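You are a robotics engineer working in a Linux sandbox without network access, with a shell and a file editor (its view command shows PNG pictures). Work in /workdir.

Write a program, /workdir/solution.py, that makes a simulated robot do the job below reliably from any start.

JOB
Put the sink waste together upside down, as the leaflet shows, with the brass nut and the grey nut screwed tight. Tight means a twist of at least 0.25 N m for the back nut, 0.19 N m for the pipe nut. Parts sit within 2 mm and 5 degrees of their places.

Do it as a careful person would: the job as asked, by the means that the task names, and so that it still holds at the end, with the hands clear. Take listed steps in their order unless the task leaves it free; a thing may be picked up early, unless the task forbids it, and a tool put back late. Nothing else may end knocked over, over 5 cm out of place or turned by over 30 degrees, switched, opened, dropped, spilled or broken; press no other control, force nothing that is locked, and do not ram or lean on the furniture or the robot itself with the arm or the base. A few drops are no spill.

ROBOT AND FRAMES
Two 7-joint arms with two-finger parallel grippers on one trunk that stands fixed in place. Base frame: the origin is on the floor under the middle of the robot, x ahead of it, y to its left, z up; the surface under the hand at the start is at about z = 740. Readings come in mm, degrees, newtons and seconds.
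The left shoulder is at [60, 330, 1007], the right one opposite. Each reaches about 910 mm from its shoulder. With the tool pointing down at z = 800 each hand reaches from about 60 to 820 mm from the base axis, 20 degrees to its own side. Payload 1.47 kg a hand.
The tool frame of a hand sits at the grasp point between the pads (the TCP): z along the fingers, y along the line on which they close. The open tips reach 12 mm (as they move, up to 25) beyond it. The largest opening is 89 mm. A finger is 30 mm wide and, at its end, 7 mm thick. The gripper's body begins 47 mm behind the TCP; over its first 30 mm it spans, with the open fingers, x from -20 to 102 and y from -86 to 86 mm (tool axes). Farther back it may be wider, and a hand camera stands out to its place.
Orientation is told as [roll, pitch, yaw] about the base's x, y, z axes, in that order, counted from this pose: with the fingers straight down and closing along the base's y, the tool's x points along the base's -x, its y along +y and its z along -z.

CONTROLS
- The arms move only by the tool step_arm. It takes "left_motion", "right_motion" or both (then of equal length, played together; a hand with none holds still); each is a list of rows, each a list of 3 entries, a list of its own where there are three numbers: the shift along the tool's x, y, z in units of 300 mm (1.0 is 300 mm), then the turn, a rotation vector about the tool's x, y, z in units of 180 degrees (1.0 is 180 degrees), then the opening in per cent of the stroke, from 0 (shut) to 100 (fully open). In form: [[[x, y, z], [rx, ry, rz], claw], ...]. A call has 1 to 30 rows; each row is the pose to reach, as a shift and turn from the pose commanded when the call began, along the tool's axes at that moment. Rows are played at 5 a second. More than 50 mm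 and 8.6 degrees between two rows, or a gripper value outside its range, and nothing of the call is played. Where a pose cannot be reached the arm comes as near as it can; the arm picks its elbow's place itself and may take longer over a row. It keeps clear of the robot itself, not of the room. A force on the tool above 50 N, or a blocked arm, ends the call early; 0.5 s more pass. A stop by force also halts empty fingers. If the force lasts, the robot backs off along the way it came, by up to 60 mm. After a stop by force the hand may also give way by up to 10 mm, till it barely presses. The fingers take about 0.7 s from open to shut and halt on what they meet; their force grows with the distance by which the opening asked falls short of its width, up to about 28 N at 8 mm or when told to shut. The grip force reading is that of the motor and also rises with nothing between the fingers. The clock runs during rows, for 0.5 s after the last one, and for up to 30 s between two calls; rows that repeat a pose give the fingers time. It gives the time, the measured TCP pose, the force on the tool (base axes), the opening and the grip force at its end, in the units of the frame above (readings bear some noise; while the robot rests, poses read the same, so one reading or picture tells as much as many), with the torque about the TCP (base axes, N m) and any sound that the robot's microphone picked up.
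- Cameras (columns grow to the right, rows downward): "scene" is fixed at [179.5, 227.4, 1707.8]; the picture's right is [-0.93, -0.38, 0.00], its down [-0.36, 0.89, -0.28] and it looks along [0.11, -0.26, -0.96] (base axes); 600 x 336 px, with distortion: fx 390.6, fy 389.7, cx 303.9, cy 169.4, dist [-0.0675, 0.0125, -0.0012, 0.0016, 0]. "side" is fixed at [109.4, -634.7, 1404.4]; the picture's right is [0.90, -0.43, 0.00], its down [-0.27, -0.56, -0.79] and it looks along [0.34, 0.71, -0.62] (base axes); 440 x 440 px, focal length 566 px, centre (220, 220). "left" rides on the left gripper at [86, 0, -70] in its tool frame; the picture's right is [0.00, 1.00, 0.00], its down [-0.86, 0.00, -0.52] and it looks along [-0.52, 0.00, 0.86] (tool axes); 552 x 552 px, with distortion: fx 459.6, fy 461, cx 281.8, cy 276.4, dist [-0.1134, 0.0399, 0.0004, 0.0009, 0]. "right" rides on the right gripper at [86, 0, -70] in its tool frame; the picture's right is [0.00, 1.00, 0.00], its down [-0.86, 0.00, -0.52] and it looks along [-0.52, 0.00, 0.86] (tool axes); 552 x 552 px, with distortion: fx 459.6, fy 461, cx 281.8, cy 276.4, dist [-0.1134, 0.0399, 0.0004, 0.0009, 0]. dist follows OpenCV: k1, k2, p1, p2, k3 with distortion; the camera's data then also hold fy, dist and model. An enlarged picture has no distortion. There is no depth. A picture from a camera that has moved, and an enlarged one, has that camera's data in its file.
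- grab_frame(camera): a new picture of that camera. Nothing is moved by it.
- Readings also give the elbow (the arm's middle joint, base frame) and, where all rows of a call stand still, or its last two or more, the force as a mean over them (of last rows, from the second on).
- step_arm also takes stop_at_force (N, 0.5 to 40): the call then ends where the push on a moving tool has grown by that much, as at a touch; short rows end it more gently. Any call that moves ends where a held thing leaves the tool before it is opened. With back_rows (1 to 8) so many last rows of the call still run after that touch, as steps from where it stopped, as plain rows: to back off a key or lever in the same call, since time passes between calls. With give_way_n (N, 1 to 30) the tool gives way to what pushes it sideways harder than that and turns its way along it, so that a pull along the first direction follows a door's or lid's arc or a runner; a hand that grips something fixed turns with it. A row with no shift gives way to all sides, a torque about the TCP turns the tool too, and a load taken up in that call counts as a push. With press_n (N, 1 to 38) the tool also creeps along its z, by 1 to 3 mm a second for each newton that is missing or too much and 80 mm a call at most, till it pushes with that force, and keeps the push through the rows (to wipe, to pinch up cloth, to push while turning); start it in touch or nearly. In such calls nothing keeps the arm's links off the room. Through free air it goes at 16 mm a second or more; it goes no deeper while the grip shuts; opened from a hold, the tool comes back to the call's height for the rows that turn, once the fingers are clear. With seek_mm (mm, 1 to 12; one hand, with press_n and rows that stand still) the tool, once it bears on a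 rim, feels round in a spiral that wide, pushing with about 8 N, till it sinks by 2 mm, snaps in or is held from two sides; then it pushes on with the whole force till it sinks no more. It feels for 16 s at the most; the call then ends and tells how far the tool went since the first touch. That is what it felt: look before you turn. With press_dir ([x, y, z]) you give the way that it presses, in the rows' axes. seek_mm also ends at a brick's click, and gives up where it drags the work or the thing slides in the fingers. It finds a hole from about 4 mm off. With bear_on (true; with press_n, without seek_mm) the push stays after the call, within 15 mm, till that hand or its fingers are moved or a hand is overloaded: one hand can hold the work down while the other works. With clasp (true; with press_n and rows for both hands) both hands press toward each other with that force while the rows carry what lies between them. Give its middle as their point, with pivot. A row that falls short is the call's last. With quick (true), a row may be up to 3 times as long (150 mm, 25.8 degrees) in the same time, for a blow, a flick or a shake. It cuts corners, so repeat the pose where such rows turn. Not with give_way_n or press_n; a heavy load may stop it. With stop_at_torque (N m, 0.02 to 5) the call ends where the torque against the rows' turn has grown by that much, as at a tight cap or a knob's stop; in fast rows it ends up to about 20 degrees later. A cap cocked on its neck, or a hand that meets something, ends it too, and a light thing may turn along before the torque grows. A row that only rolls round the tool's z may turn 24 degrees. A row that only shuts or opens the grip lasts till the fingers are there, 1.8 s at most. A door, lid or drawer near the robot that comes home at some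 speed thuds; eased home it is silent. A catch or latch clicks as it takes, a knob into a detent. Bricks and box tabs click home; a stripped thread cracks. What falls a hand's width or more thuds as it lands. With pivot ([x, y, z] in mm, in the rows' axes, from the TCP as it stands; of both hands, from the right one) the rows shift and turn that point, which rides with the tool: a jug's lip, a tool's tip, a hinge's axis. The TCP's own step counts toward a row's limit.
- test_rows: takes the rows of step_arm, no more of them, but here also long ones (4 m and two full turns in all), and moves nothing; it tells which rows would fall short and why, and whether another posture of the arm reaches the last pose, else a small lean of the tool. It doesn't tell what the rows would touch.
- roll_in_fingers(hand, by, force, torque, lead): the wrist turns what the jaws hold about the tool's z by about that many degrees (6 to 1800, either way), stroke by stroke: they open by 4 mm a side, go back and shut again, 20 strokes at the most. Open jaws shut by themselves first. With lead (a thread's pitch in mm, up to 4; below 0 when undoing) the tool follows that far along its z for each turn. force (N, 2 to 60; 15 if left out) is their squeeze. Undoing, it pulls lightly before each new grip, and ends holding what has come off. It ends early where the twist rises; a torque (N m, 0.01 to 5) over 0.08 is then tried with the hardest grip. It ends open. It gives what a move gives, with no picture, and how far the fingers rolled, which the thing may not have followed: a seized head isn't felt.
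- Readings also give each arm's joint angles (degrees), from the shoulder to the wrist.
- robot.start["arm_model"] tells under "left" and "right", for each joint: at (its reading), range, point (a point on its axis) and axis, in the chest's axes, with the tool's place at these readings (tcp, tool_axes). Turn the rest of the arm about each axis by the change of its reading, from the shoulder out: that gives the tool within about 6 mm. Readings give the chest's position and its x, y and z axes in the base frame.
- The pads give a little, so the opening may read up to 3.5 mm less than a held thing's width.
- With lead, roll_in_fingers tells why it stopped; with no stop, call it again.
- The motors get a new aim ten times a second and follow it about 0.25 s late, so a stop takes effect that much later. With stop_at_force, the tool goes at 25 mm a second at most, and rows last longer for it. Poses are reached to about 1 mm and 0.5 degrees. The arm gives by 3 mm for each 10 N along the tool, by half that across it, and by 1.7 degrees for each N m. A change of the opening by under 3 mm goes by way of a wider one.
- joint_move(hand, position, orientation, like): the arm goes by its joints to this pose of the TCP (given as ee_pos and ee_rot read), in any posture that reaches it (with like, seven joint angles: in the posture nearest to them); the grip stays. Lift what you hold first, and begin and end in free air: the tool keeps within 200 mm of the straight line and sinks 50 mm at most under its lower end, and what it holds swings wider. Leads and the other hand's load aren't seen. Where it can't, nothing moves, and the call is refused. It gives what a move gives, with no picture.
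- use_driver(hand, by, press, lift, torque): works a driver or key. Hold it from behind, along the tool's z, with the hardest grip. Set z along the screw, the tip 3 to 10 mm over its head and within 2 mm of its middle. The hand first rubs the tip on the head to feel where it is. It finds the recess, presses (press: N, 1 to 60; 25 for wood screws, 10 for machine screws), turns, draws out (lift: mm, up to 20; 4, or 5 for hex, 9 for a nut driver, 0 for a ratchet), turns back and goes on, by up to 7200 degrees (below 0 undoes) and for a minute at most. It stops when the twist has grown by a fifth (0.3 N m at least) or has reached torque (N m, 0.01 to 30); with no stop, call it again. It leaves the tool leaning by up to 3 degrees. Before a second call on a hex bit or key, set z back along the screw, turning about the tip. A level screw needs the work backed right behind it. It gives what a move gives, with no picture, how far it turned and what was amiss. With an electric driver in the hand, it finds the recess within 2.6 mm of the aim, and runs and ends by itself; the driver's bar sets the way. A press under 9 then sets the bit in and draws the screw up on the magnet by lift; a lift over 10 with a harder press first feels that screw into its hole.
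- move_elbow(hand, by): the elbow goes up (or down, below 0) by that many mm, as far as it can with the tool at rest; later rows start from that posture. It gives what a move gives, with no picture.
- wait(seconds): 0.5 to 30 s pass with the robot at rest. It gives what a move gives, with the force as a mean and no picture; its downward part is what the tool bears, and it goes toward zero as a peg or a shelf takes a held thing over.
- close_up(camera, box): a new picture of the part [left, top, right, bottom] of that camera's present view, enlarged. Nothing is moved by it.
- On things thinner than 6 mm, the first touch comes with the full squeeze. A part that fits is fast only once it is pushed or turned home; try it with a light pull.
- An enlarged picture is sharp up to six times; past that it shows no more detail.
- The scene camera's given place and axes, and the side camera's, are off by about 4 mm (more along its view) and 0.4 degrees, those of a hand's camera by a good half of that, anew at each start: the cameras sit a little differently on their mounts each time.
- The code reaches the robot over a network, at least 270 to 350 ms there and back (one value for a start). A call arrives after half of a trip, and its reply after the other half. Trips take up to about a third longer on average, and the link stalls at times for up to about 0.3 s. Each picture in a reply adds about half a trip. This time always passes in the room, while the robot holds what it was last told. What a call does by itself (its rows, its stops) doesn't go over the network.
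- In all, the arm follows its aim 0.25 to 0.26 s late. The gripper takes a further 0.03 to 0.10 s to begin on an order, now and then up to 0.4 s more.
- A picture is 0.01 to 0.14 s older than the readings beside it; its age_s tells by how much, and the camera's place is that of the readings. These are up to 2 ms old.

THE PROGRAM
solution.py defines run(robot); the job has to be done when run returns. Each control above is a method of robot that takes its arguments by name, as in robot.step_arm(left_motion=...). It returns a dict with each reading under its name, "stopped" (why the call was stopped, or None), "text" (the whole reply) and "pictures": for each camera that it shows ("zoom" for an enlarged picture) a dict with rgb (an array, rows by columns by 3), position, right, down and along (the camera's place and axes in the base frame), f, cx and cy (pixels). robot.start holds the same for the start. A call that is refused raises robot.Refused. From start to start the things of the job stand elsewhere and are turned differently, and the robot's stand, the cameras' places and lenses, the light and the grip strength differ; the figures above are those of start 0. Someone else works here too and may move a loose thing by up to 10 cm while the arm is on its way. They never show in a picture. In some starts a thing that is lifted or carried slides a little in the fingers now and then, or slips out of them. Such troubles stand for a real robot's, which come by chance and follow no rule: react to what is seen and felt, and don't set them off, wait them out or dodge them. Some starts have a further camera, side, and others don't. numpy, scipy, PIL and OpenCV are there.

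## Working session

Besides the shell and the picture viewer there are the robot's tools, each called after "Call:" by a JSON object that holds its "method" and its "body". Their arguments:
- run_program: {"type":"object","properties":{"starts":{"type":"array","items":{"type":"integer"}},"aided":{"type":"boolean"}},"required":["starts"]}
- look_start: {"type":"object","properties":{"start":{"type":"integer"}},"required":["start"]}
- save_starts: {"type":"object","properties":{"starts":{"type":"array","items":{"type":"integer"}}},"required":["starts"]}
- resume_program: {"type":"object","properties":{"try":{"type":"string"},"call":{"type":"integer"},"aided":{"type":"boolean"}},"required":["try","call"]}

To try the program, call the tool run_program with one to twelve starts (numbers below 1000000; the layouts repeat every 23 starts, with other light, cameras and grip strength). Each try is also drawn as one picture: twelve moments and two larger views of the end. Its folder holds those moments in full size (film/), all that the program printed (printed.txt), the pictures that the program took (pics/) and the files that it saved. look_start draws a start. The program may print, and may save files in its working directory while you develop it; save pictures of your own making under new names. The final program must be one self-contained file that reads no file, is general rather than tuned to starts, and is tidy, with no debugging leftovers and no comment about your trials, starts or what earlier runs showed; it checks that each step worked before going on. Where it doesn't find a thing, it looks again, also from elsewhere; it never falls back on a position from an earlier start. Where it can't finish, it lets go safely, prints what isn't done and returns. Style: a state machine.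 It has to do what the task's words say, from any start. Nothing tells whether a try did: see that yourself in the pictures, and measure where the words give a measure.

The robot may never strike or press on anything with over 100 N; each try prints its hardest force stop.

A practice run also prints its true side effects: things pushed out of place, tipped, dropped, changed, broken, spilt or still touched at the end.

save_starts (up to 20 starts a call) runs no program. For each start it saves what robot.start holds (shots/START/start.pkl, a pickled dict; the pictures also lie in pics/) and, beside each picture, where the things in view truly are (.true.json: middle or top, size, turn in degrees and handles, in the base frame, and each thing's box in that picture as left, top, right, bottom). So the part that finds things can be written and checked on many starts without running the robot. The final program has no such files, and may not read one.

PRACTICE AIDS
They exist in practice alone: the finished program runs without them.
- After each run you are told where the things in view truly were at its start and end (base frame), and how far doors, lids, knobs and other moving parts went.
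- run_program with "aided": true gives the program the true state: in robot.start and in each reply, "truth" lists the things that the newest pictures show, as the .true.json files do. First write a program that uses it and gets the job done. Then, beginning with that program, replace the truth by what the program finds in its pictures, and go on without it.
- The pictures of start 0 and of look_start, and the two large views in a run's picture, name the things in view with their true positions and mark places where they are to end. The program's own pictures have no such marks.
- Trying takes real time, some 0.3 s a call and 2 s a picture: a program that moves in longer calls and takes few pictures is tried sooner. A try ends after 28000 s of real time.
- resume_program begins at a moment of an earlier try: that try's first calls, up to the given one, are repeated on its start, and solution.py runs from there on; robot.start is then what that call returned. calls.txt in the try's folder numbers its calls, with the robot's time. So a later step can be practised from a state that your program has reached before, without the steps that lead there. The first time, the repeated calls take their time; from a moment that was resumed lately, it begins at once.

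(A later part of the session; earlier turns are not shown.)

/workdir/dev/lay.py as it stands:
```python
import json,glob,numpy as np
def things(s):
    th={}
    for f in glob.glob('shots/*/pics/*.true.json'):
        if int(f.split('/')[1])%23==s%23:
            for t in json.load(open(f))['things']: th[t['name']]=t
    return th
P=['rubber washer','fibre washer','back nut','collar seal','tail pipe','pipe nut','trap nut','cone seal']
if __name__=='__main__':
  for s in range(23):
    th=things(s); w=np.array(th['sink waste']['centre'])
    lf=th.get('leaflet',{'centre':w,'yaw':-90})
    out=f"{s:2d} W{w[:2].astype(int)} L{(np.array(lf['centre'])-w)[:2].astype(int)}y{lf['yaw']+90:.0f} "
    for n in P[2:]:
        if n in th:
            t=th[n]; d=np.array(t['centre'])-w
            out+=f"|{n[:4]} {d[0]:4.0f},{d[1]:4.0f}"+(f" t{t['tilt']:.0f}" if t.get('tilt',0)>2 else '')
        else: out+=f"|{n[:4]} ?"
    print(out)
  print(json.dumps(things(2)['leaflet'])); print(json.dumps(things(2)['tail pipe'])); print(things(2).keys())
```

```bash
cd /workdir; cat src/c_vision.py
```

```text
# ---------------------------------------------------------------- pictures

class View:
    """A picture from a hand's camera, with the pose of the camera and of the fingers before it."""

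    def __init__(self, picture, hand, gap, mount):
        self.rgb = picture['rgb']
        self.tones = np.sqrt(self.rgb.astype(np.float32) + 4) * 16
        axes = Rotation.from_matrix(np.c_[picture['right'], picture['down'], picture['along']]).as_matrix()
        self.camera = hand @ mount @ hand.inverse() @ Pose(np.array(picture['position'], float), axes)
        self.hand, self.fingers = hand, finger_boxes(gap)
        self.focal = np.array([picture['f'], picture.get('fy', picture['f'])], float)
        self.centre = np.array([picture['cx'], picture['cy']], float)
        self.distortion = picture.get('dist', np.zeros(5))
        self.plans = {}

    def moved(self, hand, gap):
        """The same camera with the hand elsewhere, for telling what it would see."""
        view = copy.copy(self)
        view.camera, view.hand, view.fingers = hand @ self.hand.inverse() @ self.camera, hand, finger_boxes(gap)
        return view

    @property
    def eye(self):
        return self.camera.p

    def rays(self, pixels):
        flat_pixels = (np.array(pixels) - self.centre) / self.focal
        ideal = cv2.undistortPoints(flat_pixels[:, None], np.eye(3), np.array(self.distortion, float))[:, 0]
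        return unit(np.c_[ideal, np.ones(len(ideal))] @ self.camera.R.T)

    def project(self, points):
        q = self.camera.to_local(points)
        x, y = np.moveaxis(q[..., :2] / np.maximum(q[..., 2:], 1.0), -1, 0)
        k1, k2, p1, p2, k3 = self.distortion
        r2 = np.minimum(x * x + y * y, 1.5)
        gain = 1 + r2 * (k1 + r2 * (k2 + r2 * k3))
        return np.stack([x * gain + 2 * p1 * x * y + p2 * (r2 + 2 * x * x),
                         y * gain + p1 * (r2 + 2 * y * y) + 2 * p2 * x * y], -1) * self.focal + self.centre

    def scale(self, point):
        """Pixels per mm at a point."""
        return self.focal[0] / max(self.camera.to_local(point)[2], 20.0)

    def shows(self, points, others=()):
        """Which points are in the picture and hidden neither by the fingers nor by the other parts."""
        pixels = self.project(points)
        seen = ((pixels > 2) & (pixels < np.array(self.rgb.shape[1::-1]) - 3)).all(-1)
        eye = self.hand.to_local(self.eye)
        rays = self.hand.to_local(points) - eye + 1e-6
        pace = np.moveaxis(1 / rays, -1, 0).astype(np.float32)
        for low, high in self.fingers:
            a, b = ([side * k for side, k in zip((corner - eye).tolist(), pace)] for corner in (low - 0.8, high + 0.8))
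            seen &= np.minimum(a, b).max(0) > np.minimum(np.maximum(a, b).min(0), 1.0)
        for part, pose in others:
            seen[seen] = ~part.hides(pose.to_local(points[seen]), pose.to_local(self.eye))
        return seen

    def sample(self, image, pixels):
        pixels = pixels.astype(np.float32)
        return cv2.remap(image, pixels[..., 0], pixels[..., 1], cv2.INTER_LINEAR, borderMode=cv2.BORDER_REPLICATE)

    def plan(self, level):
        """The picture laid on the level plane at that height, in cells of 2 mm.

        Gives the cells' places, their colours, which of them are seen and the edges in 8 directions.
        """
        if level not in self.plans:
            drop = self.eye[2] - level
            middle = self.eye + self.camera.z * drop / max(-self.camera.z[2], 0.5)
            steps = np.arange(-2 * int(0.4 * drop + 25), 2 * int(0.4 * drop + 25))
            grid = np.dstack(np.meshgrid(middle[0] + steps, middle[1] + steps, [level])).astype(np.float32)
            pixels = self.project(grid)
            blur = max(0.4 * self.scale(middle), 0.3)
            tones = cv2.GaussianBlur(self.sample(cv2.GaussianBlur(self.tones, None, blur), pixels), None, 0.6)
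            dx, dy = (cv2.Sobel(tones, cv2.CV_32F, k, 1 - k, scale=0.125) for k in (1, 0))
            xx, yy, xy = (dx * dx).sum(2), (dy * dy).sum(2), (dx * dy).sum(2)
            weight = 1 / (xx + yy + 36)
            cells = grid[::2, ::2]
            seen = self.shows(cells)
            edges = []
            for twice in np.arange(8) * np.pi / 4:
                along = ((yy - xx) * np.cos(twice) - 2 * xy * np.sin(twice)) * weight
                edges.append(cv2.dilate(np.maximum(along, 0).astype(np.float32) ** 3, np.ones((3, 3)))[::2, ::2] * seen)
            edges = np.array(edges)
            self.plans[level] = cells, self.sample(self.rgb, pixels[::2, ::2]), seen, edges - np.roll(edges, 4, 0) / 2
        return self.plans[level]


def shades(rgb):
    r, g, b = np.moveaxis(np.log(rgb.astype(np.float32) + 6), -1, 0)
    return np.stack([r - g, b - g, np.maximum(np.maximum(r, g), b)], -1)


def likeness(part, rgb):
    """From 0 to 1: how well these colours suit the part."""
    return 1 / (1 + ((((shades(rgb) - part.colour[0]) / part.colour[1]) ** 2).sum(-1) / 2) ** 2)


def measure(view, part, pose, span, others):
    """Looks across each edge of the part for edges in the picture, up to span mm away.

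    Gives their offsets in mm, their strengths, and the change of offset with a shift of each point.
    """
    points, tangents, _ = part.sketch(pose, view.eye)
    seen = view.shows(points, others)
    points, tangents = points[seen], tangents[seen]
    if len(points) < 20:
        return None
    scale, pixels = view.scale(part.middle(pose)), view.project(points)
    along = unit(view.project(points + 0.1 * tangents) - pixels)
    normal = along[:, ::-1] * [-1, 1]
    step = 0.5 if span * scale < 12 else 1.0
    reach = np.ceil(span * scale / step) + 4
    offsets = np.arange(-reach, reach + 1) * step
    lines = pixels[:, None] + offsets[:, None] * normal[:, None]
    profile = sum(view.sample(view.tones, lines + k * scale * along[:, None]) for k in (-0.6, -0.2, 0.2, 0.6)) / 4
    profile = cv2.GaussianBlur(profile, (5, 1), 0.5 / step, sigmaY=0.01)
    slope = np.linalg.norm(profile[:, 2:] - profile[:, :-2], axis=2) / (2 * step)
    before, here, after = slope[:, :-2], slope[:, 1:-1], slope[:, 2:]
    peak = (here > before) & (here >= after)
    where = (offsets[2:-2] + peak * step / 2 * (before - after) / np.minimum(before - 2 * here + after, -1e-6)) / scale
    strength = peak * here ** 2 / (here ** 2 + 25)
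    best = np.argsort(-strength, axis=1)[:, :6]
    change = np.stack([((view.project(points + 0.1 * e) - pixels) * normal).sum(1) for e in np.eye(3)], 1)
    sector = (np.round(np.arctan2(along[:, 1], along[:, 0]) * 6 / np.pi) % 6).astype(int)
    share = 1 / np.sqrt(np.bincount(sector)[sector] / len(sector))
    return (np.take_along_axis(where, best, 1), np.take_along_axis(strength, best, 1), change / (0.1 * scale),
            points, share / share.mean())


def fit(view, part, pose, spans, others, upright):
    """Moves the part until its edges lie on those of the picture. Gives the pose and a score from 0 to 1."""
    for span in spans:
        found = measure(view, part, pose, span, others)
        if not found:
            return pose, 0.0
        where, strength, change, points, share = found
        middle = part.middle(pose)
        tilts = np.cross(points - middle, change) @ pose.R[:, :2] / 25
        jacobian = np.c_[change, tilts * (not upright)]
        damping = np.eye(5) * len(points) * 1e-4 * span ** 3
        move = np.zeros(5)
        for sigma in np.geomspace(span / 2, max(0.15, span / 8), 12):
            error = where - (jacobian @ move)[:, None]
            weight = strength * np.exp(-0.5 * (error / sigma) ** 2)
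            normal = (jacobian.T * weight.sum(1)) @ jacobian + damping
            move += np.linalg.solve(normal, jacobian.T @ (weight * error).sum(1) - damping @ move)
        pose = part.centred(middle + move[:3], turn(np.degrees(pose.R[:, :2] @ move[3:] / 25)) @ pose.z)
    sigma = max(0.25, 0.6 / view.scale(middle))
    return pose, ((strength * np.exp(-0.5 * (error / sigma) ** 2)).max(1) * share).mean()


def colour_match(view, part, pose, others):
    """From 0 to 1: how well the colours where the part is in sight suit it."""
    faces = part.sketch(pose, view.eye)[2]
    faces = faces[view.shows(faces, others)]
    return likeness(part, view.sample(view.rgb, view.project(faces)[None])).mean() if len(faces) else 0.0


def in_sight(view, part, pose, others=()):
    """The share of the part's near side that a picture shows."""
    return view.shows(part.sketch(pose, view.eye)[2], others).mean()


def leaning(*tilts):
    """Axes all round, for pairs of a tilt and a count."""
    return [turn(heading(a) * tilt) @ UP for tilt, count in tilts for a in np.arange(count) * 360 / count]


STANDING = leaning((0, 1))
PROPPED = leaning((0, 1), (13, 6), (26, 12))
LYING = leaning((93, 48))


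def search(view, part, axes, ground, count, region=lambda point: True, possible=lambda pose: True):
    """The poses in a picture that look most like the part resting with one of these axes."""
    rise = -part.lowest(part.centred(np.zeros(3), axes[0]))
    level = 5 * round((ground + rise) / 5)
    cells, rgb, seen, edges = view.plan(level)
    size, rim, colour = int(np.clip(750 / rise, 16, 40)), 45, likeness(part, rgb) * seen
    layers = np.concatenate([edges / 90, colour[None] / 60]).astype(np.float32)
    layers = np.pad(layers, ((0, 0), (rim, rim + size), (rim, rim + size)))
    windows = np.lib.stride_tricks.sliding_window_view(layers, (size, size), (1, 2))
    busy = cv2.blur(np.maximum(edges, 0).max(0), (35, 35)) * cv2.blur(colour, (35, 35))
    hits, chosen = [], []
    for i, j in product(range(0, len(cells), size), repeat=2):
        middle = cells[i, j] + [size, size, 0]
        if busy[i:i + size, j:j + size].max() < 0.004 or not region(middle):
            continue
        for axis in axes:
            points, tangents, faces = part.sketch(part.centred(middle, axis), view.eye)
            rays = np.vstack([spread(points, 90), spread(faces, 40), spread(points + tangents, 90)]) - view.eye
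            marks = (view.eye + rays * (level - view.eye[2]) / rays[:, 2:] - middle)[:, :2]
            run = marks[130:] - marks[:90]
            layer = np.r_[np.round(np.arctan2(run[:, 1], run[:, 0]) * 8 / np.pi).astype(int) % 8, [8] * 40]
            dj, di = np.clip(np.round(marks[:130] / 2), -rim, rim).astype(int).T + rim
            score = windows[layer, i + di, j + dj].sum(0)
            down, right = np.unravel_index(score.argmax(), score.shape)
            hits.append((score.max(), cells[i, j] + [2 * right, 2 * down, 0], axis))
    for score, middle, axis in sorted(hits, key=lambda hit: -hit[0]):
        if len(chosen) == count or score < 0.3:
            break
        if all(np.linalg.norm(middle - part.middle(pose)) > 12 for pose in chosen) and possible(part.centred(middle, axis)):
            chosen.append(part.centred(middle, axis))
    return chosen


def solve_mount(sightings):
    """The small shift and turn of a hand's camera that brings its sightings of one point together.

    Each sighting is a pose of the hand and the point as seen from there. Gives the correction,
    in the tool's frame, the point, and the largest miss across the line of sight that is left.
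    """
    rows, values = [np.c_[np.diag([0.02] * 3 + [10.0] * 3), np.zeros((6, 3))]], [np.zeros(6)]
    for hand, point in sightings:
        sight = hand.to_local(point) - CAMERA.p
        weight = swing(UP, hand.R @ sight).T * [[1], [1], [0.08]]
        rows.append(weight @ np.c_[hand.R, hand.R @ np.cross(np.eye(3), sight).T, -np.eye(3)])
        values.append(-weight @ point)
    rows, values = np.vstack(rows), np.concatenate(values)
    x = np.linalg.lstsq(rows, values, rcond=None)[0]
    R = turn(np.degrees(x[3:6]))
    return Pose(CAMERA.p + x[:3] - R @ CAMERA.p, R), x[6:], np.abs(rows @ x - values)[6:].max()


LIKELY, SEEN, CLEAR, SHARP = 0.25, 0.4, 0.6, 0.72

Sighting = namedtuple('Sighting', 'pose score')
Block = namedtuple('Block', 'top half')


def judge(view, part, pose, spans=(2.5, 1.5, 1), others=(), upright=False):
    """Fits the part if the picture takes in enough of it; the score is for edges and colour together."""
    if in_sight(view, part, pose) < 0.5:
        return Sighting(pose, 0.0)
    pose, score = fit(view, part, pose, spans, others, upright)
    return Sighting(pose, score * min(1.0, colour_match(view, part, pose, others) / 0.5))


def best(sightings):
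    return max(sightings, key=lambda sighting: sighting.score, default=Sighting(None, 0.0))


def best_of(view, part, poses, others=(), upright=False):
    """The best fit that can be had from these rough poses."""
    upright = upright or part is WASTE
    tries = sorted((judge(view, part, pose, (4, 2.5), others, upright) for pose in poses), key=lambda one: -one.score)
    return best(judge(view, part, one.pose, (2, 1.5, 1), others, upright) for one in tries[:3] if one.score > 0.1)


def refine(view, part, pose, others=(), rounds=3):
    """Fits from near a pose. While the fit is poor it tries other tilts, then other distances too."""
    level = abs(pose.z[2]) < 0.6
    rest = unit(flat(pose.z)) if level else UP * np.sign(pose.z[2])
    axes = [rest] + [swing(UP, rest) @ axis for axis in leaning((5 if part is PIPE else 18, 6 * (part is not WASTE)))]
    sight = unit(part.middle(pose) - view.eye)
    found = best_of(view, part, [pose, part.centred(part.middle(pose), rest)], others)
    if rounds > 1 and found.score < SHARP:
        start, pivot = found.pose or pose, part.height * (0.5 if level else pose.z[2] > 0)
        poses = [Pose.along(start.p + (start.z - axis) * pivot, axis) for axis in axes]
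        found = best([found, best_of(view, part, poses, others)])
    if rounds > 2 and found.score < CLEAR:
        poses = [part.centred(part.middle(pose) + sight * far, axis) for axis in axes for far in (-7, 0, 7)]
        found = best([found, best_of(view, part, poses, others)])
    return found


def triangulate(a, b):
    """Points of the room that two pictures both show."""
    sift = cv2.SIFT_create()
    (marks_a, codes_a), (marks_b, codes_b) = (sift.detectAndCompute(view.rgb.max(2), None) for view in (a, b))
    if min(len(marks_a), len(marks_b)) < 10:
        return np.zeros((0, 3))
    pairs = [m for m, n in cv2.BFMatcher().knnMatch(codes_a, codes_b, k=2) if m.distance < 0.75 * n.distance]
    if not pairs:
        return np.zeros((0, 3))
    u, v = a.rays([marks_a[m.queryIdx].pt for m in pairs]), b.rays([marks_b[m.trainIdx].pt for m in pairs])
    normal, base = np.cross(u, v), b.eye - a.eye
    depth = (np.cross(base, v) * normal).sum(1) / np.maximum((normal ** 2).sum(1), 1e-9)
    return (a.eye + u * depth[:, None])[(np.abs(unit(normal) @ base) < 3) & (depth > 100) & (depth < 700)]


def plane_through(points, eye):
    """The plane on which most of the points lie, with its z toward the eye, or None."""
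    if len(points) < 25:
        return None
    triples = points[np.random.default_rng(0).integers(len(points), size=(400, 3))]
    on = max((np.abs((points - p) @ (unit(cross(q - p, r - p)) + 1e-9)) < 2 for p, q, r in triples
              if np.linalg.norm(cross(q - p, r - p)) > 100), key=np.sum, default=[])
    if np.sum(on) < 25:
        return None
    middle = points[on].mean(0)
    normal = np.linalg.svd(points[on] - middle)[2][2]
    return Pose.along(middle, normal * np.sign(normal @ (eye - middle)))


def board_round(foot, views):
    """The middle, the axes and the half sizes of the plain rectangle on which the waste stands."""
    plans = [view.plan(round(foot[2]))[:3] for view in views]
    places = np.vstack([cells[seen] for cells, _, seen in plans])[:, :2] - foot[:2]
    hues = np.vstack([shades(rgb[seen])[:, :2] for _, rgb, seen in plans])
    hue = np.median(hues[np.abs(np.hypot(*places.T) - 55) < 10], axis=0)
    alike, seen = np.zeros((2, 500, 500))
    cell = tuple(np.clip(np.round(places / 2).astype(int) + 250, 0, 499).T)
    np.add.at(alike, cell, np.linalg.norm(hues - hue, axis=1) < 0.17)
    np.add.at(seen, cell, 1)
    mask = cv2.morphologyEx((alike > 0.5 * seen).astype(np.uint8), cv2.MORPH_OPEN, np.ones((12, 12)))
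    _, labels, sizes, _ = cv2.connectedComponentsWithStats(mask)
    if len(sizes) < 2:
        return None
    inside = (np.argwhere(labels == 1 + sizes[1:, 4].argmax()) - 250.5) * 2
    middle, sides, angle = cv2.minAreaRect(inside.astype(np.float32))
    axes = turn(UP * (angle + 90 * (sides[0] > sides[1])))
    return Block(Pose(foot + np.r_[middle, 0], axes), np.sort(sides) / 2 + 1)
```

```bash
cd /workdir; cat dev/dbg.py dev/exp.py dev/build.sh; cat dev/mock.py
```

```text
# ---- debug layer
import time as _time, pickle as _pickle
np.set_printoptions(precision=1,suppress=True,linewidth=220)
_call=Link.call
_D={'n':0,'truth':{},'views':0,'depth':0}
CAP=1000
class _Cap(BaseException): pass
def _brief(s):
    import re
    s=re.sub(r'stopped in row (\d+) \(\w+ hand\): ',r'STOP\1 ',s); s=re.sub('; the commanded pose.*','',s)
    return s.replace('the torque grew by the amount asked','TORQUE').replace('the force on the tool changed by as much as was asked','TOUCH')
def call(self,control,**kw):
    if self.readings['t']>CAP: raise _Cap()
    st=_call(self,control,**kw); r=self.readings
    h=kw.get('hand') or ('left' if 'left_motion' in kw else 'right' if 'right_motion' in kw else None)
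    if h is None: return st
    n=len(kw.get(h+'_motion',[]))
    print(f"      {h[0]} {control[:5]}{n} t{r['t']}",r[h+'_ee_pos'],r[h+'_ee_rot'],'F',r.get(h+'_mean force',r[h+'_contact_force']),'T',r[h+'_wrist_torque'],'g',r[h+'_finger_gap'],r[h+'_grasp_force'],'q',[int(q) for q in r[h+'_joint angles']],_brief(r['stopped'] or ''),[l for l in r['text'].split('\n') if not l.startswith(('left_','right_','chest','t:','stopped')) and 'joints allow' not in l and 'stops so far' not in l] or '',' '.join(f'{k[-6:]}={v:.2f}' for k,v in kw.items() if k in ('press_n','seek_mm','stop_at_torque','stop_at_force')),flush=True)
    return st
Link.call=call
_look=Arm.look
def look(self,*a,**k):
    v=_look(self,*a,**k); _D['views']+=1; v.number=_D['views']
    try: _pickle.dump(dict(rgb=cv2.imencode('.png',v.rgb)[1],camera=tuple(v.camera),hand=tuple(v.hand),fingers=v.fingers,focal=v.focal,centre=v.centre,distortion=v.distortion,truth=dict(_D['truth'])),open(f'v{v.number:03d}.pkl','wb'))
    except Exception as e: print('no save',e)
    return v
Arm.look=look
def _wrapfit(name):
    f=globals()[name]
    def g(view,part,*a,**k):
        _D['depth']+=1; s=f(view,part,*a,**k); _D['depth']-=1
        if _D['depth']==0 and k.get('rounds')!=1:
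            t=_D['truth'].get(part.name); m=part.middle(s.pose) if s.pose else None
            print(f"    SEE v{getattr(view,'number',0)} {part.name} {s.score:.2f}",m,s.pose and 'tilt %.1f'%angle_between(s.pose.z,UP),('err %s tilt %s'%(m-t['centre'],t.get('tilt'))) if t and s.pose else '',flush=True)
            try: _pickle.dump((part.name,s.pose and tuple(s.pose),[(p.name,tuple(q)) for p,q in (a[1] if len(a)>1 else [])],[tuple(q) for q in (a[0] if isinstance(a[0],list) else [a[0]])]),open(f"v{view.number:03d}.fit",'ab'))
            except Exception as e: pass
        return s
    globals()[name]=g
_wrapfit('refine'); _wrapfit('best_of')
def _wrapstate(name):
    f=getattr(Job,name)
    def g(self,*a,**k):
        print(f"STATE {name} {self.part and self.part.name} t{self.link.readings['t']} cpu{_time.process_time():.0f}",flush=True); return f(self,*a,**k)
    setattr(Job,name,g)
for _n in 'clear_view find_waste calibrate find_leaflet survey find_part approach grasp align insert check set_down find_stack reach_nut screw tighten check_nut shake_down inspect finish recover give_up turn_over'.split():
    if hasattr(Job,_n): _wrapstate(_n)
_sm=solve_mount
def solve_mount(s):
    r=_sm(s); print('    MOUNT',len(s),r[0].p,rotvec(r[0].R)*10,r[1],'miss %.2f'%r[2]); return r
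class _Spy:
    def __init__(self,robot): self.r=robot
    def __getattr__(self,n):
        f=getattr(self.r,n)
        if n not in ('grab_frame','close_up'): return f
        def g(**k):
            r=f(**k); _D['truth']={t['name']:t for t in r.get('truth',[])}; return r
        return g
def _setup(job): pass
#EXP
def run(robot):
    job=Job(_Spy(robot)); _setup(job)
    try: job.run()
    except _Cap: print('TIME CAP')
    print(' '*2500); print('END t',job.link.readings['t'],'stack',len(job.room.stack),'tight',len(job.tight))

def _rel(job,tag):
    job.link.robot.grab_frame(camera=job.arm.side); T=_D['truth']; n=T.get(job.part.name); w=T.get('sink waste')
    print('    REL',tag,job.part.name,n and (n['yaw'],n['centre']),w and w['yaw'],T.get('tail pipe',{}).get('yaw'),'rel',n and w and wrap(w['yaw']-n['yaw']),flush=True)
_twist=Job.twist
def _tw(self,angle,factor):
    if factor>1.4: _rel(self,'start')
    r=_twist(self,angle,factor); _rel(self,f'factor {factor} reached {r}'); return r
Job.twist=_tw
_tighten=Job.tighten
def _ti(self):
    if self.part is BACK_NUT: return _tighten(self)
    arm=self.arm; THREADS[PIPE_NUT]=THREADS[PIPE_NUT]._replace(press=36)
    axes=self.tool.R; gap=37
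    top=Pose(self.room.foot+UP*(PIPE_NUT.seat+PIPE_NUT.height)-axes@[-15,0,tip_reach(gap)],axes)
    _rel(self,'before')
    arm.follow([self.tool,self.tool,PIPE_NUT.opening,top.shifted(UP*6),top.shifted(UP*6),gap],2)
    arm.settle(); arm.look()
    print('    SHORT',self.lower(top.shifted(-UP*5),8,5,2)); arm.look()
    top=top.shifted(UP*(arm.pose.p[2]-top.p[2]))
    for angle,factor in ((20,1.3),(20,1.6),(20,1.9),(20,2.2),(20,4)):
        self.tool=top; self.twist(angle,factor)
        arm.move(self.tool.shifted(UP*3),*self.arc(top.shifted(UP*3),self.turned() if 0 else (azimuth(top.R[:,1])-azimuth(arm.pose.R[:,1])+30)%360-30,0,8),top)
    arm.look(); arm.move(arm.aim.shifted(UP*5)); arm.open(70); raise _Cap()
Job.tighten=_ti
cd /workdir
if [ "$1" = clean ]; then cat src/*.py > solution.py
elif [ -n "$1" ]; then (cat src/*.py; sed -e "/^#EXP/r $1" dev/dbg.py) > solution.py
else cat src/*.py dev/dbg.py > solution.py; fi
python -m py_compile solution.py && wc -l solution.py
"""Kinematic mock: runs the real Job with ideal vision.  usage: mock.py [-v] [-t trouble] seeds..."""
import glob,pickle,time,sys,io,contextlib,traceback
sys.path.insert(0,'/workdir/dev')
exec(''.join(open(f).read() for f in sorted(glob.glob('/workdir/src/[a-f]_*.py'))))
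np.set_printoptions(precision=1,suppress=True,linewidth=200)
from lay import things
from multiprocessing import Pool
W=None
class World:
    class Refused(Exception): pass
    def __init__(self,seed,trouble):
        self.rng=np.random.default_rng(seed); self.trouble=trouble
        self.start=pickle.load(open(f'/workdir/shots/{seed%40}/start.pkl','rb')); T=things(seed)
        self.r=dict(self.start); self.P={}; w=np.array(T['sink waste']['centre'],float)
        for part in PARTS:
            t=T[part.name]; c=np.array(t['centre'],float); tilt=t.get('tilt',0)
            ax=turn(heading(self.rng.uniform(0,360))*93)@UP if tilt>80 else turn([0,tilt*np.sign(c[0]-w[0]),0])@UP
            for k in range(50):
                self.P[part]=part.centred(c,ax)
                if tilt<80: break
                if all(np.linalg.norm(flat(part.points(self.P[part])-T[o.name]['centre']).reshape(-1,3)[:1])>=0 and np.linalg.norm((part.points(self.P[part])-T[o.name]['centre'])[:,:2],axis=1).min()>o.radius+2 for o in PARTS if o is not part): break
                ax=turn(heading(self.rng.uniform(0,360))*93)@UP
        self.board=Block(Pose(np.r_[w[:2],748.],np.eye(3)),np.array([100.,240]))
        self.bars=[Block(Pose(self.P[p].p,np.eye(3)),BAR_HALF) for p in (RUBBER,FIBRE)]
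        lf=T.get('leaflet',{'centre':w+[272,0,100],'yaw':-90}); n=-heading(lf['yaw']+90); n=n*np.cos(np.radians(35))+UP*np.sin(np.radians(35))
        self.leaflet=Pose.along(np.array(lf['centre'],float),n)
        link=Link(self); self.ch={s:Arm(link,s).chain for s in ('left','right')}
        self.hand={s:Arm(link,s).pose for s in self.ch}; self.q={s:np.array(self.r[s+'_joint angles']) for s in self.ch}
        self.gap={s:89. for s in self.ch}; self.held={s:None for s in self.ch}; self.stack=[WASTE]; self.turns={BACK_NUT:0,PIPE_NUT:0}
        self.t=0; self.warn=[]; self.events=[]; self.state=''; self.asked={s:89 for s in self.ch}
    def note(self,m):
        if m not in [w[1] for w in self.warn]: self.warn.append((self.state,m))
    def floor(self,pts):
        r=Room(); r.poses[WASTE]=self.P[WASTE]; r.board,r.bars=self.board,self.bars; return r.floor(pts)
    def ik(self,s,pose):
        ch,q=self.ch[s],self.q[s]
        for _ in range(6):
            tool,points,axes=ch.forward(q); miss=np.r_[pose.p-tool.p,200*np.radians(rotvec(pose.R@tool.R.T))]
            if np.abs(miss).max()<1: break
            J=np.c_[np.cross(axes,tool.p-points),200*axes].T
            q=np.clip(q+np.degrees(J.T@np.linalg.solve(J@J.T+50*np.eye(6),miss)),*ch.limits.T)
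        if np.abs(miss).max()>25: self.note(f'{s} falls short')
        self.q[s]=q
    def settle(self,part,pose,scatter=0):
        """where a released part comes to rest"""
        foot=self.P[WASTE].p
        if np.linalg.norm(flat(part.middle(pose)-foot))<4 and part is PARTS[len(self.stack)] and pose.z[2]>0.9 or (part in (RUBBER,FIBRE) and part is PARTS[len(self.stack)] and np.linalg.norm(flat(pose.p-foot))<4):
            self.P[part]=Pose.along(foot+UP*(THREADS[part].start if part in THREADS else part.seat)); self.stack.append(part)
            if part is CONE and 'wedge' in self.trouble and self.rng.random()<0.7: self.P[part]=Pose.along(self.P[part].p+UP*2,turn([4,0,0])@UP)
            return
        axis=pose.z
        if scatter:
            axis=turn(heading(self.rng.uniform(0,360))*93)@UP if part is PIPE else UP
            if 'flip' in self.trouble and part is not PIPE: axis=[-UP,-UP,heading(self.rng.uniform(0,360))][self.rng.integers(3 if part in (PIPE_NUT,TRAP_NUT) else 2)]
        elif abs(axis[2])>0.9: axis=UP*np.sign(axis[2])
        elif abs(axis[2])<0.2: axis=unit(flat(axis))
        else: self.note(f'{part.name} let go askew {angle_between(axis,UP):.0f}'); axis=UP*np.sign(axis[2])
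        for k in range(200):
            new=part.centred(part.middle(pose)+flat(self.rng.normal(size=3))*(scatter+k*0.5),axis)
            pts=part.points(new); new=new.shifted(UP*(np.median(self.floor(pts))-part.lowest(new))); pts=part.points(new)
            if np.ptp(self.floor(pts))<1 and self.leaflet.to_local(pts)[:,2].min()>0 and pts[:,0].min()>190 and np.abs(pts[:,1]-foot[1]).max()<240 and all(o.distance(p,pts)>0.5 for o,p in self.P.items() if o is not part): break
        if not scatter and part.lowest(pose)-part.lowest(new)>8: self.note(f'{part.name} let go {part.lowest(pose)-part.lowest(new):.0f} high')
        if not scatter and k: self.note(f'{part.name} let go on something')
        self.P[part]=new
    def set(self,s,pose,opening,kw):
        old=self.hand[s]; h=self.held[s]; stop=None; self.asked[s]=opening
        if h and opening>h[0].width:
            self.held[s]=None
            if h[0] not in self.stack: self.settle(h[0],self.P[h[0]])
            h=None
        if h and h[0] in self.stack:
            part=h[0]; pose=Pose(np.r_[pose.p[:2],old.p[2]],pose.R) if part in THREADS else pose
            if part is TRAP_NUT and pose.p[2]>old.p[2] and CONE in self.stack: self.P[CONE]=Pose.along(self.P[WASTE].p+UP*CONE.seat)
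            if part in THREADS:
                th=THREADS[part]; self.turns[part]-=rotvec(pose.R@old.R.T)[2]; z=th.start-th.lead*self.turns[part]/360
                self.P[part]=Pose.along(self.P[WASTE].p+UP*max(z,part.seat))
                if z<part.seat and 'stop_at_torque' in kw and abs(rotvec(pose.R@old.R.T)[2])>1: stop='the torque grew'
        elif h:
            part=h[0]; new=pose@h[1]; foot=self.P[WASTE].p
            pts=part.points(new); ground=(self.floor(pts)-pts[:,2]).max()
            if np.linalg.norm(flat(new.p-foot))<4: ground=foot[2]+(THREADS[part].start if part in THREADS else part.seat)-new.p[2]
            if ground>0 and pose.p[2]<old.p[2] and 'stop_at_force' in kw: pose=pose.shifted(UP*ground); stop='the force changed'
            elif ground>2.5: self.note(f'held {part.name} in the ground {ground:.0f}')
            self.P[part]=pose@h[1]
            if np.linalg.norm(flat(new.p-foot))>4:
                for o,p in self.P.items():
                    if o is not part and o.distance(p,part.points(self.P[part]))<-1.5: self.note(f'held {part.name} hits {o.name}')
            if 'drop' in self.trouble and part.lowest(self.P[part])>780 and self.rng.random()<0.006 and len(self.events)<4:
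                self.held[s]=h=None; self.settle(part,self.P[part],20); stop='the held thing left the tool'; self.events.append(f'drop {part.name} {self.P[part].z[2]:.0f}')
        self.hand[s]=pose
        if not h and opening<self.gap[s]:
            for part,p in self.P.items():
                loc=pose.to_local(part.points(p)); m=(np.abs(loc[:,0])<15)&(loc[:,2]<tip_reach(part.width)+1)&(loc[:,2]>-20)&(np.abs(loc[:,1])<self.gap[s]/2+0.5)
                if m.sum()>3 and np.ptp(loc[m,1])>max(opening,10) and (not h or np.ptp(loc[m,1])>wide): h=(part,pose.inverse()@p); wide=np.ptp(loc[m,1])
            if h: self.held[s]=h; self.gap[s]=h[0].width if abs(wide-h[0].width)<4 else wide
        if not h: self.gap[s]=opening
        self.check(s,pose,h); return stop
    def check(self,s,pose,h):
        if pose.p[2]>1050 and pose.p[0]<400: return
        pts=pose.to_world(hand_skin(round(self.gap[s])))
        if (pts[:,2]-self.floor(pts)).min()<-1: self.note(f'{s} hand in the floor')
        if self.leaflet.to_local(pts[pts[:,2]<1005])[:,2].min(initial=9)<0: self.note(f'{s} hand in the leaflet')
        for o,p in self.P.items():
            if not(h and o is h[0]) and o.distance(p,pts)<-1: self.note(f'{s} hand hits {o.name}')
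    def reply(self,stop=None):
        for s in self.ch:
            self.r.update({s+'_ee_pos':self.hand[s].p,s+'_ee_rot':Rotation.from_matrix(self.hand[s].R@FINGERS_DOWN).as_euler('xyz',degrees=True),s+'_finger_gap':self.gap[s],s+'_joint angles':self.q[s],s+'_contact_force':np.zeros(3)})
        self.r.update(t=self.t,stopped=stop); return dict(self.r)
    def disturb(self,s):
        if 'move' in self.trouble and self.state=='approach' and self.hand[s].p[2]>880 and self.rng.random()<0.15 and len(self.events)<4 and not self.held[s]:
            part=PARTS[len(self.stack)] if self.rng.random()<0.7 else self.rng.choice(PARTS[len(self.stack):])
            p=self.P[part]; p=p.shifted(heading(self.rng.uniform(0,360))*self.rng.uniform(30,100)); n=len(self.warn)
            self.settle(part,part.centred(part.middle(p),UP*np.sign(p.z[2]) if abs(p.z[2])>0.5 else unit(flat(p.z)))); del self.warn[n:]; self.events.append(f'move {part.name}')
    def step_arm(self,**kw):
        s='left' if 'left_motion' in kw else 'right'; rows=kw[s+'_motion']; base=getattr(self,'aim'+s,self.hand[s]); last=base; self.t+=0.9; k=3 if kw.get('quick') else 1
        assert 1<=len(rows)<=30
        poses=[base@Pose(np.array(r[0])*300,turn(np.array(r[1])*180)) for r in rows]
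        for a,b in zip([base]+poses,poses):
            if np.linalg.norm(a.p-b.p)>50*k or np.linalg.norm(rotvec(a.R@b.R.T))>8.6*k: self.note('row too long'); raise self.Refused('row too long')
        self.disturb(s)
        for pose,r in zip(poses,rows):
            self.t+=max(0.2,np.linalg.norm(pose.p-last.p)/25*('stop_at_force' in kw)); last=pose
            stop=self.set(s,pose,r[2]*0.89,kw); self.ik(s,self.hand[s])
            if stop: break
        setattr(self,'aim'+s,self.hand[s] if stop or 'press_n' in kw else pose); return self.reply(stop)
    def joint_move(self,hand,position,orientation,like):
        s=hand; target=Pose(np.array(position),Rotation.from_euler('xyz',orientation,degrees=True).as_matrix()@FINGERS_DOWN); self.t+=3; self.disturb(s); stop=None
        for q in np.linspace(self.q[s],like,10)[1:-1]: stop=stop or self.set(s,self.ch[s].forward(q)[0],self.asked[s],{})
        stop=self.set(s,target,self.asked[s],{}) or stop; self.q[s]=np.array(like); setattr(self,'aim'+s,target); return self.reply(stop)
def look(self,points=None,margin=12):
    W.t+=0.4; v=self.lens.moved(self.pose,self.gap); v.zoom=None if points is None else (np.mean(points,0),np.ptp(points,axis=0).max()/2+margin); return v
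Arm.look=look
def visible(view,part):
    p=W.P[part]; others=[(o,q) for o,q in W.P.items() if o is not part and np.linalg.norm(q.p-p.p)<130]
    if view.zoom and np.linalg.norm(np.cross(part.middle(p)-view.zoom[0],unit(view.zoom[0]-view.eye)))>view.zoom[1]+5: return False
    return in_sight(view,part,p)>0.5 and in_sight(view,part,p,others)>0.04
def noisy(part,p):
    if part in (RUBBER,FIBRE) and p.z[2]<0: p=part.centred(part.middle(p),-p.z)
    return part.centred(part.middle(p)+W.rng.normal(size=3)*0.3,p.z)
def best_of(view,part,poses,others=(),upright=False):
    p=noisy(part,W.P[part])
    ok=visible(view,part) and any(np.linalg.norm(np.cross(part.middle(q)-part.middle(p),unit(q.p-view.eye)))<5 and np.linalg.norm(part.middle(q)-part.middle(p))<14 and angle_between(q.z,p.z)<30 for q in poses)
    return Sighting(p,0.8) if ok else Sighting(poses[0],0.1)
def refine(view,part,pose,others=(),rounds=3): return best_of(view,part,[pose])
def search(view,part,axes,ground,count,region=lambda p:True,possible=lambda p:True):
    p=noisy(part,W.P[part]); W.t+=0.5
    return [p] if visible(view,part) and min(angle_between(a,p.z) for a in axes)<15 and region(p.p) and possible(p) else []
def triangulate(a,b): return np.zeros((0,3))
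def plane_through(p,e): return W.leaflet
def board_round(foot,views): return W.board
def solve_mount(s): return IDENTITY,s[0][1],0
LOG=[]
def wrapstate(name):
    f=getattr(Job,name)
    def g(self,*a,**k):
        W.state=name; LOG.append(name)
        if W.t>3000: raise KeyboardInterrupt
        if VERBOSE: print(f'  STATE {name} {self.part and self.part.name} t{W.t:.0f}',self.arm and (self.arm.side,self.arm.pose.p))
        return f(self,*a,**k)
    setattr(Job,name,g)
for n in 'find_waste calibrate find_leaflet survey find_part approach grasp align insert check set_down find_stack reach_nut screw tighten shake_down check_nut finish recover give_up turn_over'.split():
    if hasattr(Job,n): wrapstate(n)
def one(a):
    global W
    seed,trouble=a; W=World(seed,trouble); LOG.clear(); out=io.StringIO(); t0=time.time()
    with contextlib.redirect_stdout(out):
        try: run(W)
        except KeyboardInterrupt: print('ENDLESS')
        except Exception: print(traceback.format_exc())
    ok=len(W.stack)==9 and all(abs(W.P[p].p[2]-748-p.seat)<1 for p in PARTS)
    lines=[l for l in out.getvalue().split('\n') if l and 'put together' not in l]
    return f"== {seed} L{seed%23} {'ok' if ok else 'FAIL'} t{W.t:.0f} cpu{time.time()-t0:.0f} approaches {LOG.count('approach')} setdowns {LOG.count('set_down')} {W.events or ''} {W.warn or ''}\n"+''.join('     '+l+'\n' for l in (lines if VERBOSE else lines[:14]))
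args=sys.argv[1:]; VERBOSE='-v' in args; trouble=args[args.index('-t')+1] if '-t' in args else ''
seeds=sum([list(range(int(a.split(':')[0]),int(a.split(':')[1]))) if ':' in a else [int(a)] for a in args if a[0].isdigit()],[])
if __name__=='__main__':
    for o in Pool(2).imap(one,[(s,trouble) for s in seeds]): print(o,end='',flush=True)
```

```bash
cd /workdir; grep -n -E "STATE|Setback|SEE|REL|SHORT" runs/032_start89/printed.txt | sed -n 1,400p | cut -c1-170 | awk '/back nut/{f=1} f' | sed -n 60,260p
```

```text
196:    SEE v48 sink waste 0.75 [533.  -58.9 770.8] tilt 0.0 err [-0.   0.1 -0.2] tilt 0
200:STATE screw back nut t427.6 cpu67
205:STATE tighten back nut t436.7 cpu67
206:    REL start back nut (78.0, [533.0, -60.0, 767.0]) 100.0 -126.0 rel 22.0
211:    REL factor 2 reached False back nut (51.0, [532.0, -60.0, 768.0]) 73.0 -126.0 rel 22.0
216:    REL factor 1.25 reached False back nut (37.0, [532.0, -60.0, 767.0]) 59.0 -126.0 rel 22.0
218:STATE check back nut t454.8 cpu67
220:STATE check_nut back nut t457.9 cpu67
221:    SEE v49 back nut 0.81 [533.7 -59.3 768.7] tilt 0.0 err [1.7 0.7 1.7] tilt 0
222:STATE reach_nut back nut t457.9 cpu68
224:    SEE v50 sink waste 0.75 [532.8 -59.7 770.8] tilt 0.0 err [ 0.8  0.3 -0.2] tilt 0
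228:STATE screw back nut t470.3 cpu69
233:STATE tighten back nut t486.1 cpu69
234:    REL start back nut (-99.0, [533.0, -61.0, 767.0]) -77.0 -126.0 rel 22.0
239:    REL factor 2 reached False back nut (-128.0, [533.0, -61.0, 767.0]) -106.0 -126.0 rel 22.0
244:    REL factor 1.25 reached False back nut (-143.0, [532.0, -61.0, 767.0]) -121.0 -126.0 rel 22.0
246:STATE check back nut t505.0 cpu69
249:STATE check_nut back nut t509.6 cpu69
250:    SEE v51 back nut 0.74 [533.4 -61.3 768.6] tilt 0.0 err [1.4 0.7 1.6] tilt 0
251:STATE reach_nut back nut t509.6 cpu70
253:    SEE v52 sink waste 0.75 [532.6 -61.7 771. ] tilt 0.0 err [ 0.6  0.3 -0. ] tilt 0
257:STATE screw back nut t521.9 cpu71
262:STATE tighten back nut t530.4 cpu71
263:    REL start back nut (-146.0, [533.0, -61.0, 767.0]) -124.0 -126.0 rel 22.0
268:    REL factor 2 reached False back nut (-174.0, [534.0, -61.0, 767.0]) -151.0 -126.0 rel 23.0
273:    REL factor 1.25 reached False back nut (171.0, [533.0, -62.0, 767.0]) -166.0 -126.0 rel 23.0
275:STATE check back nut t549.0 cpu71
277:STATE check_nut back nut t552.1 cpu71
278:    SEE v53 back nut 0.75 [534.1 -61.2 768.4] tilt 0.0 err [1.1 0.8 1.4] tilt 0
279:STATE reach_nut back nut t552.1 cpu72
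281:    SEE v54 sink waste 0.77 [533.3 -61.2 771. ] tilt 0.0 err [0.3 0.8 0. ] tilt 0
285:STATE screw back nut t564.4 cpu73
290:STATE tighten back nut t573.6 cpu73
291:    REL start back nut (165.0, [534.0, -62.0, 767.0]) -173.0 -126.0 rel 22.0
296:    REL factor 2 reached False back nut (137.0, [533.0, -62.0, 767.0]) 159.0 -126.0 rel 22.0
301:    REL factor 1.25 reached False back nut (122.0, [533.0, -63.0, 767.0]) 145.0 -126.0 rel 23.0
303:STATE check back nut t593.0 cpu73
305:STATE check_nut back nut t596.1 cpu73
306:    SEE v55 back nut 0.78 [534.1 -62.1 768.7] tilt 0.0 err [1.1 0.9 1.7] tilt 0
307:Setback: the work on the back nut does not get on
308:STATE recover back nut t596.1 cpu74
309:STATE find_stack back nut t596.1 cpu74
311:    SEE v57 back nut 0.79 [533.6 -62.8 769.5] tilt 0.0 err [0.6 0.2 2.5] tilt 0
312:STATE check back nut t599.3 cpu75
314:STATE check_nut back nut t603.4 cpu75
315:    SEE v58 back nut 0.76 [534.4 -62.3 768.5] tilt 0.0 err [1.4 0.7 1.5] tilt 0
316:STATE reach_nut back nut t603.4 cpu75
318:    SEE v59 sink waste 0.78 [533.6 -62.8 770.8] tilt 0.0 err [ 0.6  0.2 -0.2] tilt 0
322:STATE screw back nut t614.7 cpu76
327:STATE tighten back nut t626.0 cpu77
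328:    REL start back nut (87.0, [535.0, -63.0, 767.0]) 109.0 -126.0 rel 22.0
333:    REL factor 2 reached False back nut (60.0, [535.0, -62.0, 767.0]) 83.0 -126.0 rel 23.0
338:    REL factor 1.25 reached True back nut (55.0, [534.0, -62.0, 767.0]) 78.0 -126.0 rel 23.0
340:STATE check back nut t645.0 cpu77
342:STATE check_nut back nut t648.1 cpu77
343:    SEE v60 back nut 0.81 [535.2 -62.  768.8] tilt 0.0 err [ 1.2 -0.   1.8] tilt 0
344:STATE approach collar seal t648.1 cpu77
347:    SEE v61 collar seal 0.82 [ 447.3 -119.4  755.3] tilt 0.1 err [0.3 0.6 0.3] tilt 0
348:STATE grasp collar seal t657.6 cpu79
352:STATE align collar seal t664.2 cpu79
354:    SEE v62 collar seal 0.81 [535.5 -63.6 820.1] tilt 0.0 err [0.5 0.4 0.1] tilt 0
355:    SEE v62 sink waste 0.77 [534.3 -62.1 770.6] tilt 0.0 err [ 0.3 -0.1 -0.4] tilt 0
356:STATE insert collar seal t667.1 cpu80
360:STATE check collar seal t673.8 cpu80
362:    SEE v63 collar seal 0.82 [533.9 -62.1 794.6] tilt 0.1 err [ 0.9 -0.1  0.6] tilt 0
363:STATE approach tail pipe t676.8 cpu81
366:    SEE v64 tail pipe 0.85 [ 607.3 -227.8  795.4] tilt 0.1 err [0.3 0.2 0.4] tilt 0
367:STATE grasp tail pipe t694.6 cpu93
371:STATE align tail pipe t702.0 cpu93
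374:    SEE v65 tail pipe 0.86 [504.9 -69.6 869.7] tilt 0.4 err [ 0.9  0.4 -0.3] tilt 0
375:    SEE v65 tail pipe 0.83 [504.8 -69.6 869.7] tilt 0.3 err [ 0.8  0.4 -0.3] tilt 0
376:    SEE v65 collar seal 0.71 [533.6 -61.4 801.7] tilt 0.0 err [0.6 0.6 7.7] tilt 0
377:    SEE v65 collar seal 0.22 [543.  -62.5 795.5] tilt 0.0 err [10.  -0.5  1.5] tilt 0
378:    SEE v65 collar seal 0.22 [539.4 -55.  798.3] tilt 0.0 err [6.4 7.  4.3] tilt 0
379:    SEE v65 collar seal 0.17 [529.9 -54.1 798.6] tilt 0.0 err [-3.1  7.9  4.6] tilt 0
380:    SEE v65 collar seal 0.26 [524.9 -60.  797.4] tilt 0.0 err [-8.1  2.   3.4] tilt 0
381:    SEE v65 collar seal 0.22 [531.2 -70.  796.2] tilt 0.0 err [-1.8 -8.   2.2] tilt 0
382:    SEE v65 collar seal 0.19 [537.  -69.7 800.5] tilt 0.0 err [ 4.  -7.7  6.5] tilt 0
383:Setback: the stack is not where it was
384:STATE recover tail pipe t707.0 cpu94
385:STATE find_stack tail pipe t707.0 cpu94
387:    SEE v67 back nut 0.59 [534.2 -62.2 769.6] tilt 0.0 err [ 0.2 -0.2  2.6] tilt 0
388:    SEE v67 back nut 0.42 [536.3 -62.  767.2] tilt 0.0 err [2.3 0.  0.2] tilt 0
389:    SEE v67 back nut 0.23 [536.5 -58.5 764.7] tilt 0.0 err [ 2.5  3.5 -2.3] tilt 0
390:    SEE v67 back nut 0.00 None None 
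391:    SEE v67 back nut 0.00 None None 
392:    SEE v67 back nut 0.14 [528.6 -68.3 765.8] tilt 0.0 err [-5.4 -6.3 -1.2] tilt 0
393:    SEE v67 back nut 0.00 None None 
394:STATE align tail pipe t710.4 cpu95
396:    SEE v68 tail pipe 0.86 [517.9 -88.8 868.4] tilt 0.3 err [ 0.9  0.2 -0.6] tilt 0
397:    SEE v68 tail pipe 0.83 [517.9 -88.7 868.4] tilt 0.2 err [ 0.9  0.3 -0.6] tilt 0
398:    SEE v68 collar seal 0.66 [534.  -61.4 801.4] tilt 0.0 err [1.  0.6 7.4] tilt 0
399:    SEE v68 collar seal 0.21 [543.2 -62.3 794.4] tilt 0.0 err [10.2 -0.3  0.4] tilt 0
400:    SEE v68 collar seal 0.22 [538.5 -54.7 799.6] tilt 0.0 err [5.5 7.3 5.6] tilt 0
401:    SEE v68 collar seal 0.23 [529.4 -54.8 799. ] tilt 0.0 err [-3.6  7.2  5. ] tilt 0
402:    SEE v68 collar seal 0.20 [525.5 -60.6 797.6] tilt 0.0 err [-7.5  1.4  3.6] tilt 0
403:    SEE v68 collar seal 0.30 [530.5 -69.  793.1] tilt 0.0 err [-2.5 -7.  -0.9] tilt 0
404:    SEE v68 collar seal 0.22 [538.5 -69.7 797.1] tilt 0.0 err [ 5.5 -7.7  3.1] tilt 0
405:Setback: the stack is not where it was
406:STATE recover tail pipe t714.9 cpu96
407:STATE find_stack tail pipe t714.9 cpu96
409:    SEE v70 back nut 0.55 [534.1 -62.2 769.9] tilt 0.0 err [ 0.1 -0.2  2.9] tilt 0
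410:    SEE v70 back nut 0.31 [536.5 -62.4 766.3] tilt 0.0 err [ 2.5 -0.4 -0.7] tilt 0
411:    SEE v70 back nut 0.29 [535.5 -59.8 765.9] tilt 0.0 err [ 1.5  2.2 -1.1] tilt 0
412:    SEE v70 back nut 0.13 [530.7 -57.2 766.4] tilt 0.0 err [-3.3  4.8 -0.6] tilt 0
413:    SEE v70 back nut 0.07 [526.  -63.5 763.4] tilt 0.0 err [-8.  -1.5 -3.6] tilt 0
414:    SEE v70 back nut 0.13 [530.1 -69.8 764.8] tilt 0.0 err [-3.9 -7.8 -2.2] tilt 0
415:    SEE v70 back nut 0.20 [535. -68. 766.] tilt 0.0 err [ 1. -6. -1.] tilt 0
416:STATE align tail pipe t718.3 cpu98
418:    SEE v71 tail pipe 0.87 [507.5 -76.3 889.2] tilt 0.4 err [0.5 0.7 0.2] tilt 0
419:    SEE v71 tail pipe 0.83 [507.4 -76.2 889.2] tilt 0.3 err [0.4 0.8 0.2] tilt 0
420:    SEE v71 collar seal 0.78 [533.8 -61.9 795.1] tilt 0.0 err [0.8 0.1 1.1] tilt 0
421:STATE insert tail pipe t722.6 cpu99
425:STATE check tail pipe t729.8 cpu99
427:    SEE v72 tail pipe 0.83 [533.  -62.2 843.5] tilt 0.3 err [-0.   0.8  0.5] tilt 0
428:STATE approach pipe nut t734.4 cpu99
432:    SEE v73 pipe nut 0.78 [433.6 -28.9 761.7] tilt 0.1 err [0.6 1.1 0.7] tilt 0
433:STATE grasp pipe nut t747.2 cpu101
437:STATE align pipe nut t753.7 cpu101
439:    SEE v74 pipe nut 0.79 [528.5 -77.2 942.5] tilt 0.4 err [0.5 0.8 0.5] tilt 0
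440:    SEE v74 tail pipe 0.75 [532.8 -62.8 843.4] tilt 0.0 err [-0.2  0.2  0.4] tilt 0
441:STATE insert pipe nut t757.3 cpu102
446:STATE check pipe nut t771.0 cpu102
448:    SEE v75 pipe nut 0.74 [533.9 -61.3 806.2] tilt 0.1 err [-0.1  0.7  1.2] tilt 0
449:STATE reach_nut pipe nut t774.5 cpu103
455:    SEE v76 tail pipe 0.84 [532.2 -62.6 844.3] tilt 0.0 err [-0.8 -0.6  1.3] tilt 0
459:STATE screw pipe nut t799.0 cpu104
496:    REL before pipe nut (-172.0, [532.0, -64.0, 796.0]) 18.0 -141.0 rel -170.0
503:    SHORT 5.836232357991321
508:    REL factor 1.3 reached True pipe nut (-177.0, [531.0, -64.0, 796.0]) 18.0 -141.0 rel -165.0
510:    REL start pipe nut (-177.0, [531.0, -64.0, 796.0]) 18.0 -141.0 rel -165.0
515:    REL factor 1.6 reached True pipe nut (-179.0, [531.0, -64.0, 796.0]) 18.0 -141.0 rel -163.0
517:    REL start pipe nut (-179.0, [531.0, -64.0, 796.0]) 18.0 -141.0 rel -163.0
522:    REL factor 1.9 reached True pipe nut (176.0, [531.0, -64.0, 796.0]) 17.0 -142.0 rel -159.0
524:    REL start pipe nut (176.0, [531.0, -64.0, 796.0]) 17.0 -142.0 rel -159.0
529:Setback: the right hand was stopped on its way
530:STATE recover pipe nut t976.1 cpu105
531:STATE find_stack pipe nut t976.1 cpu105
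533:    SEE v80 back nut 0.80 [530.3 -63.5 768.2] tilt 0.0 err [-0.7  0.5  1.2] tilt 0
534:STATE check pipe nut t980.5 cpu106
536:STATE check_nut pipe nut t984.5 cpu106
537:    SEE v81 pipe nut 0.80 [531.  -64.7 798.8] tilt 0.0 err [ 0.  -0.7  2.8] tilt 0
538:STATE reach_nut pipe nut t984.5 cpu107
543:    SEE v82 tail pipe 0.84 [529.3 -64.  844.3] tilt 0.0 err [-0.7 -0.   1.3] tilt 0
```

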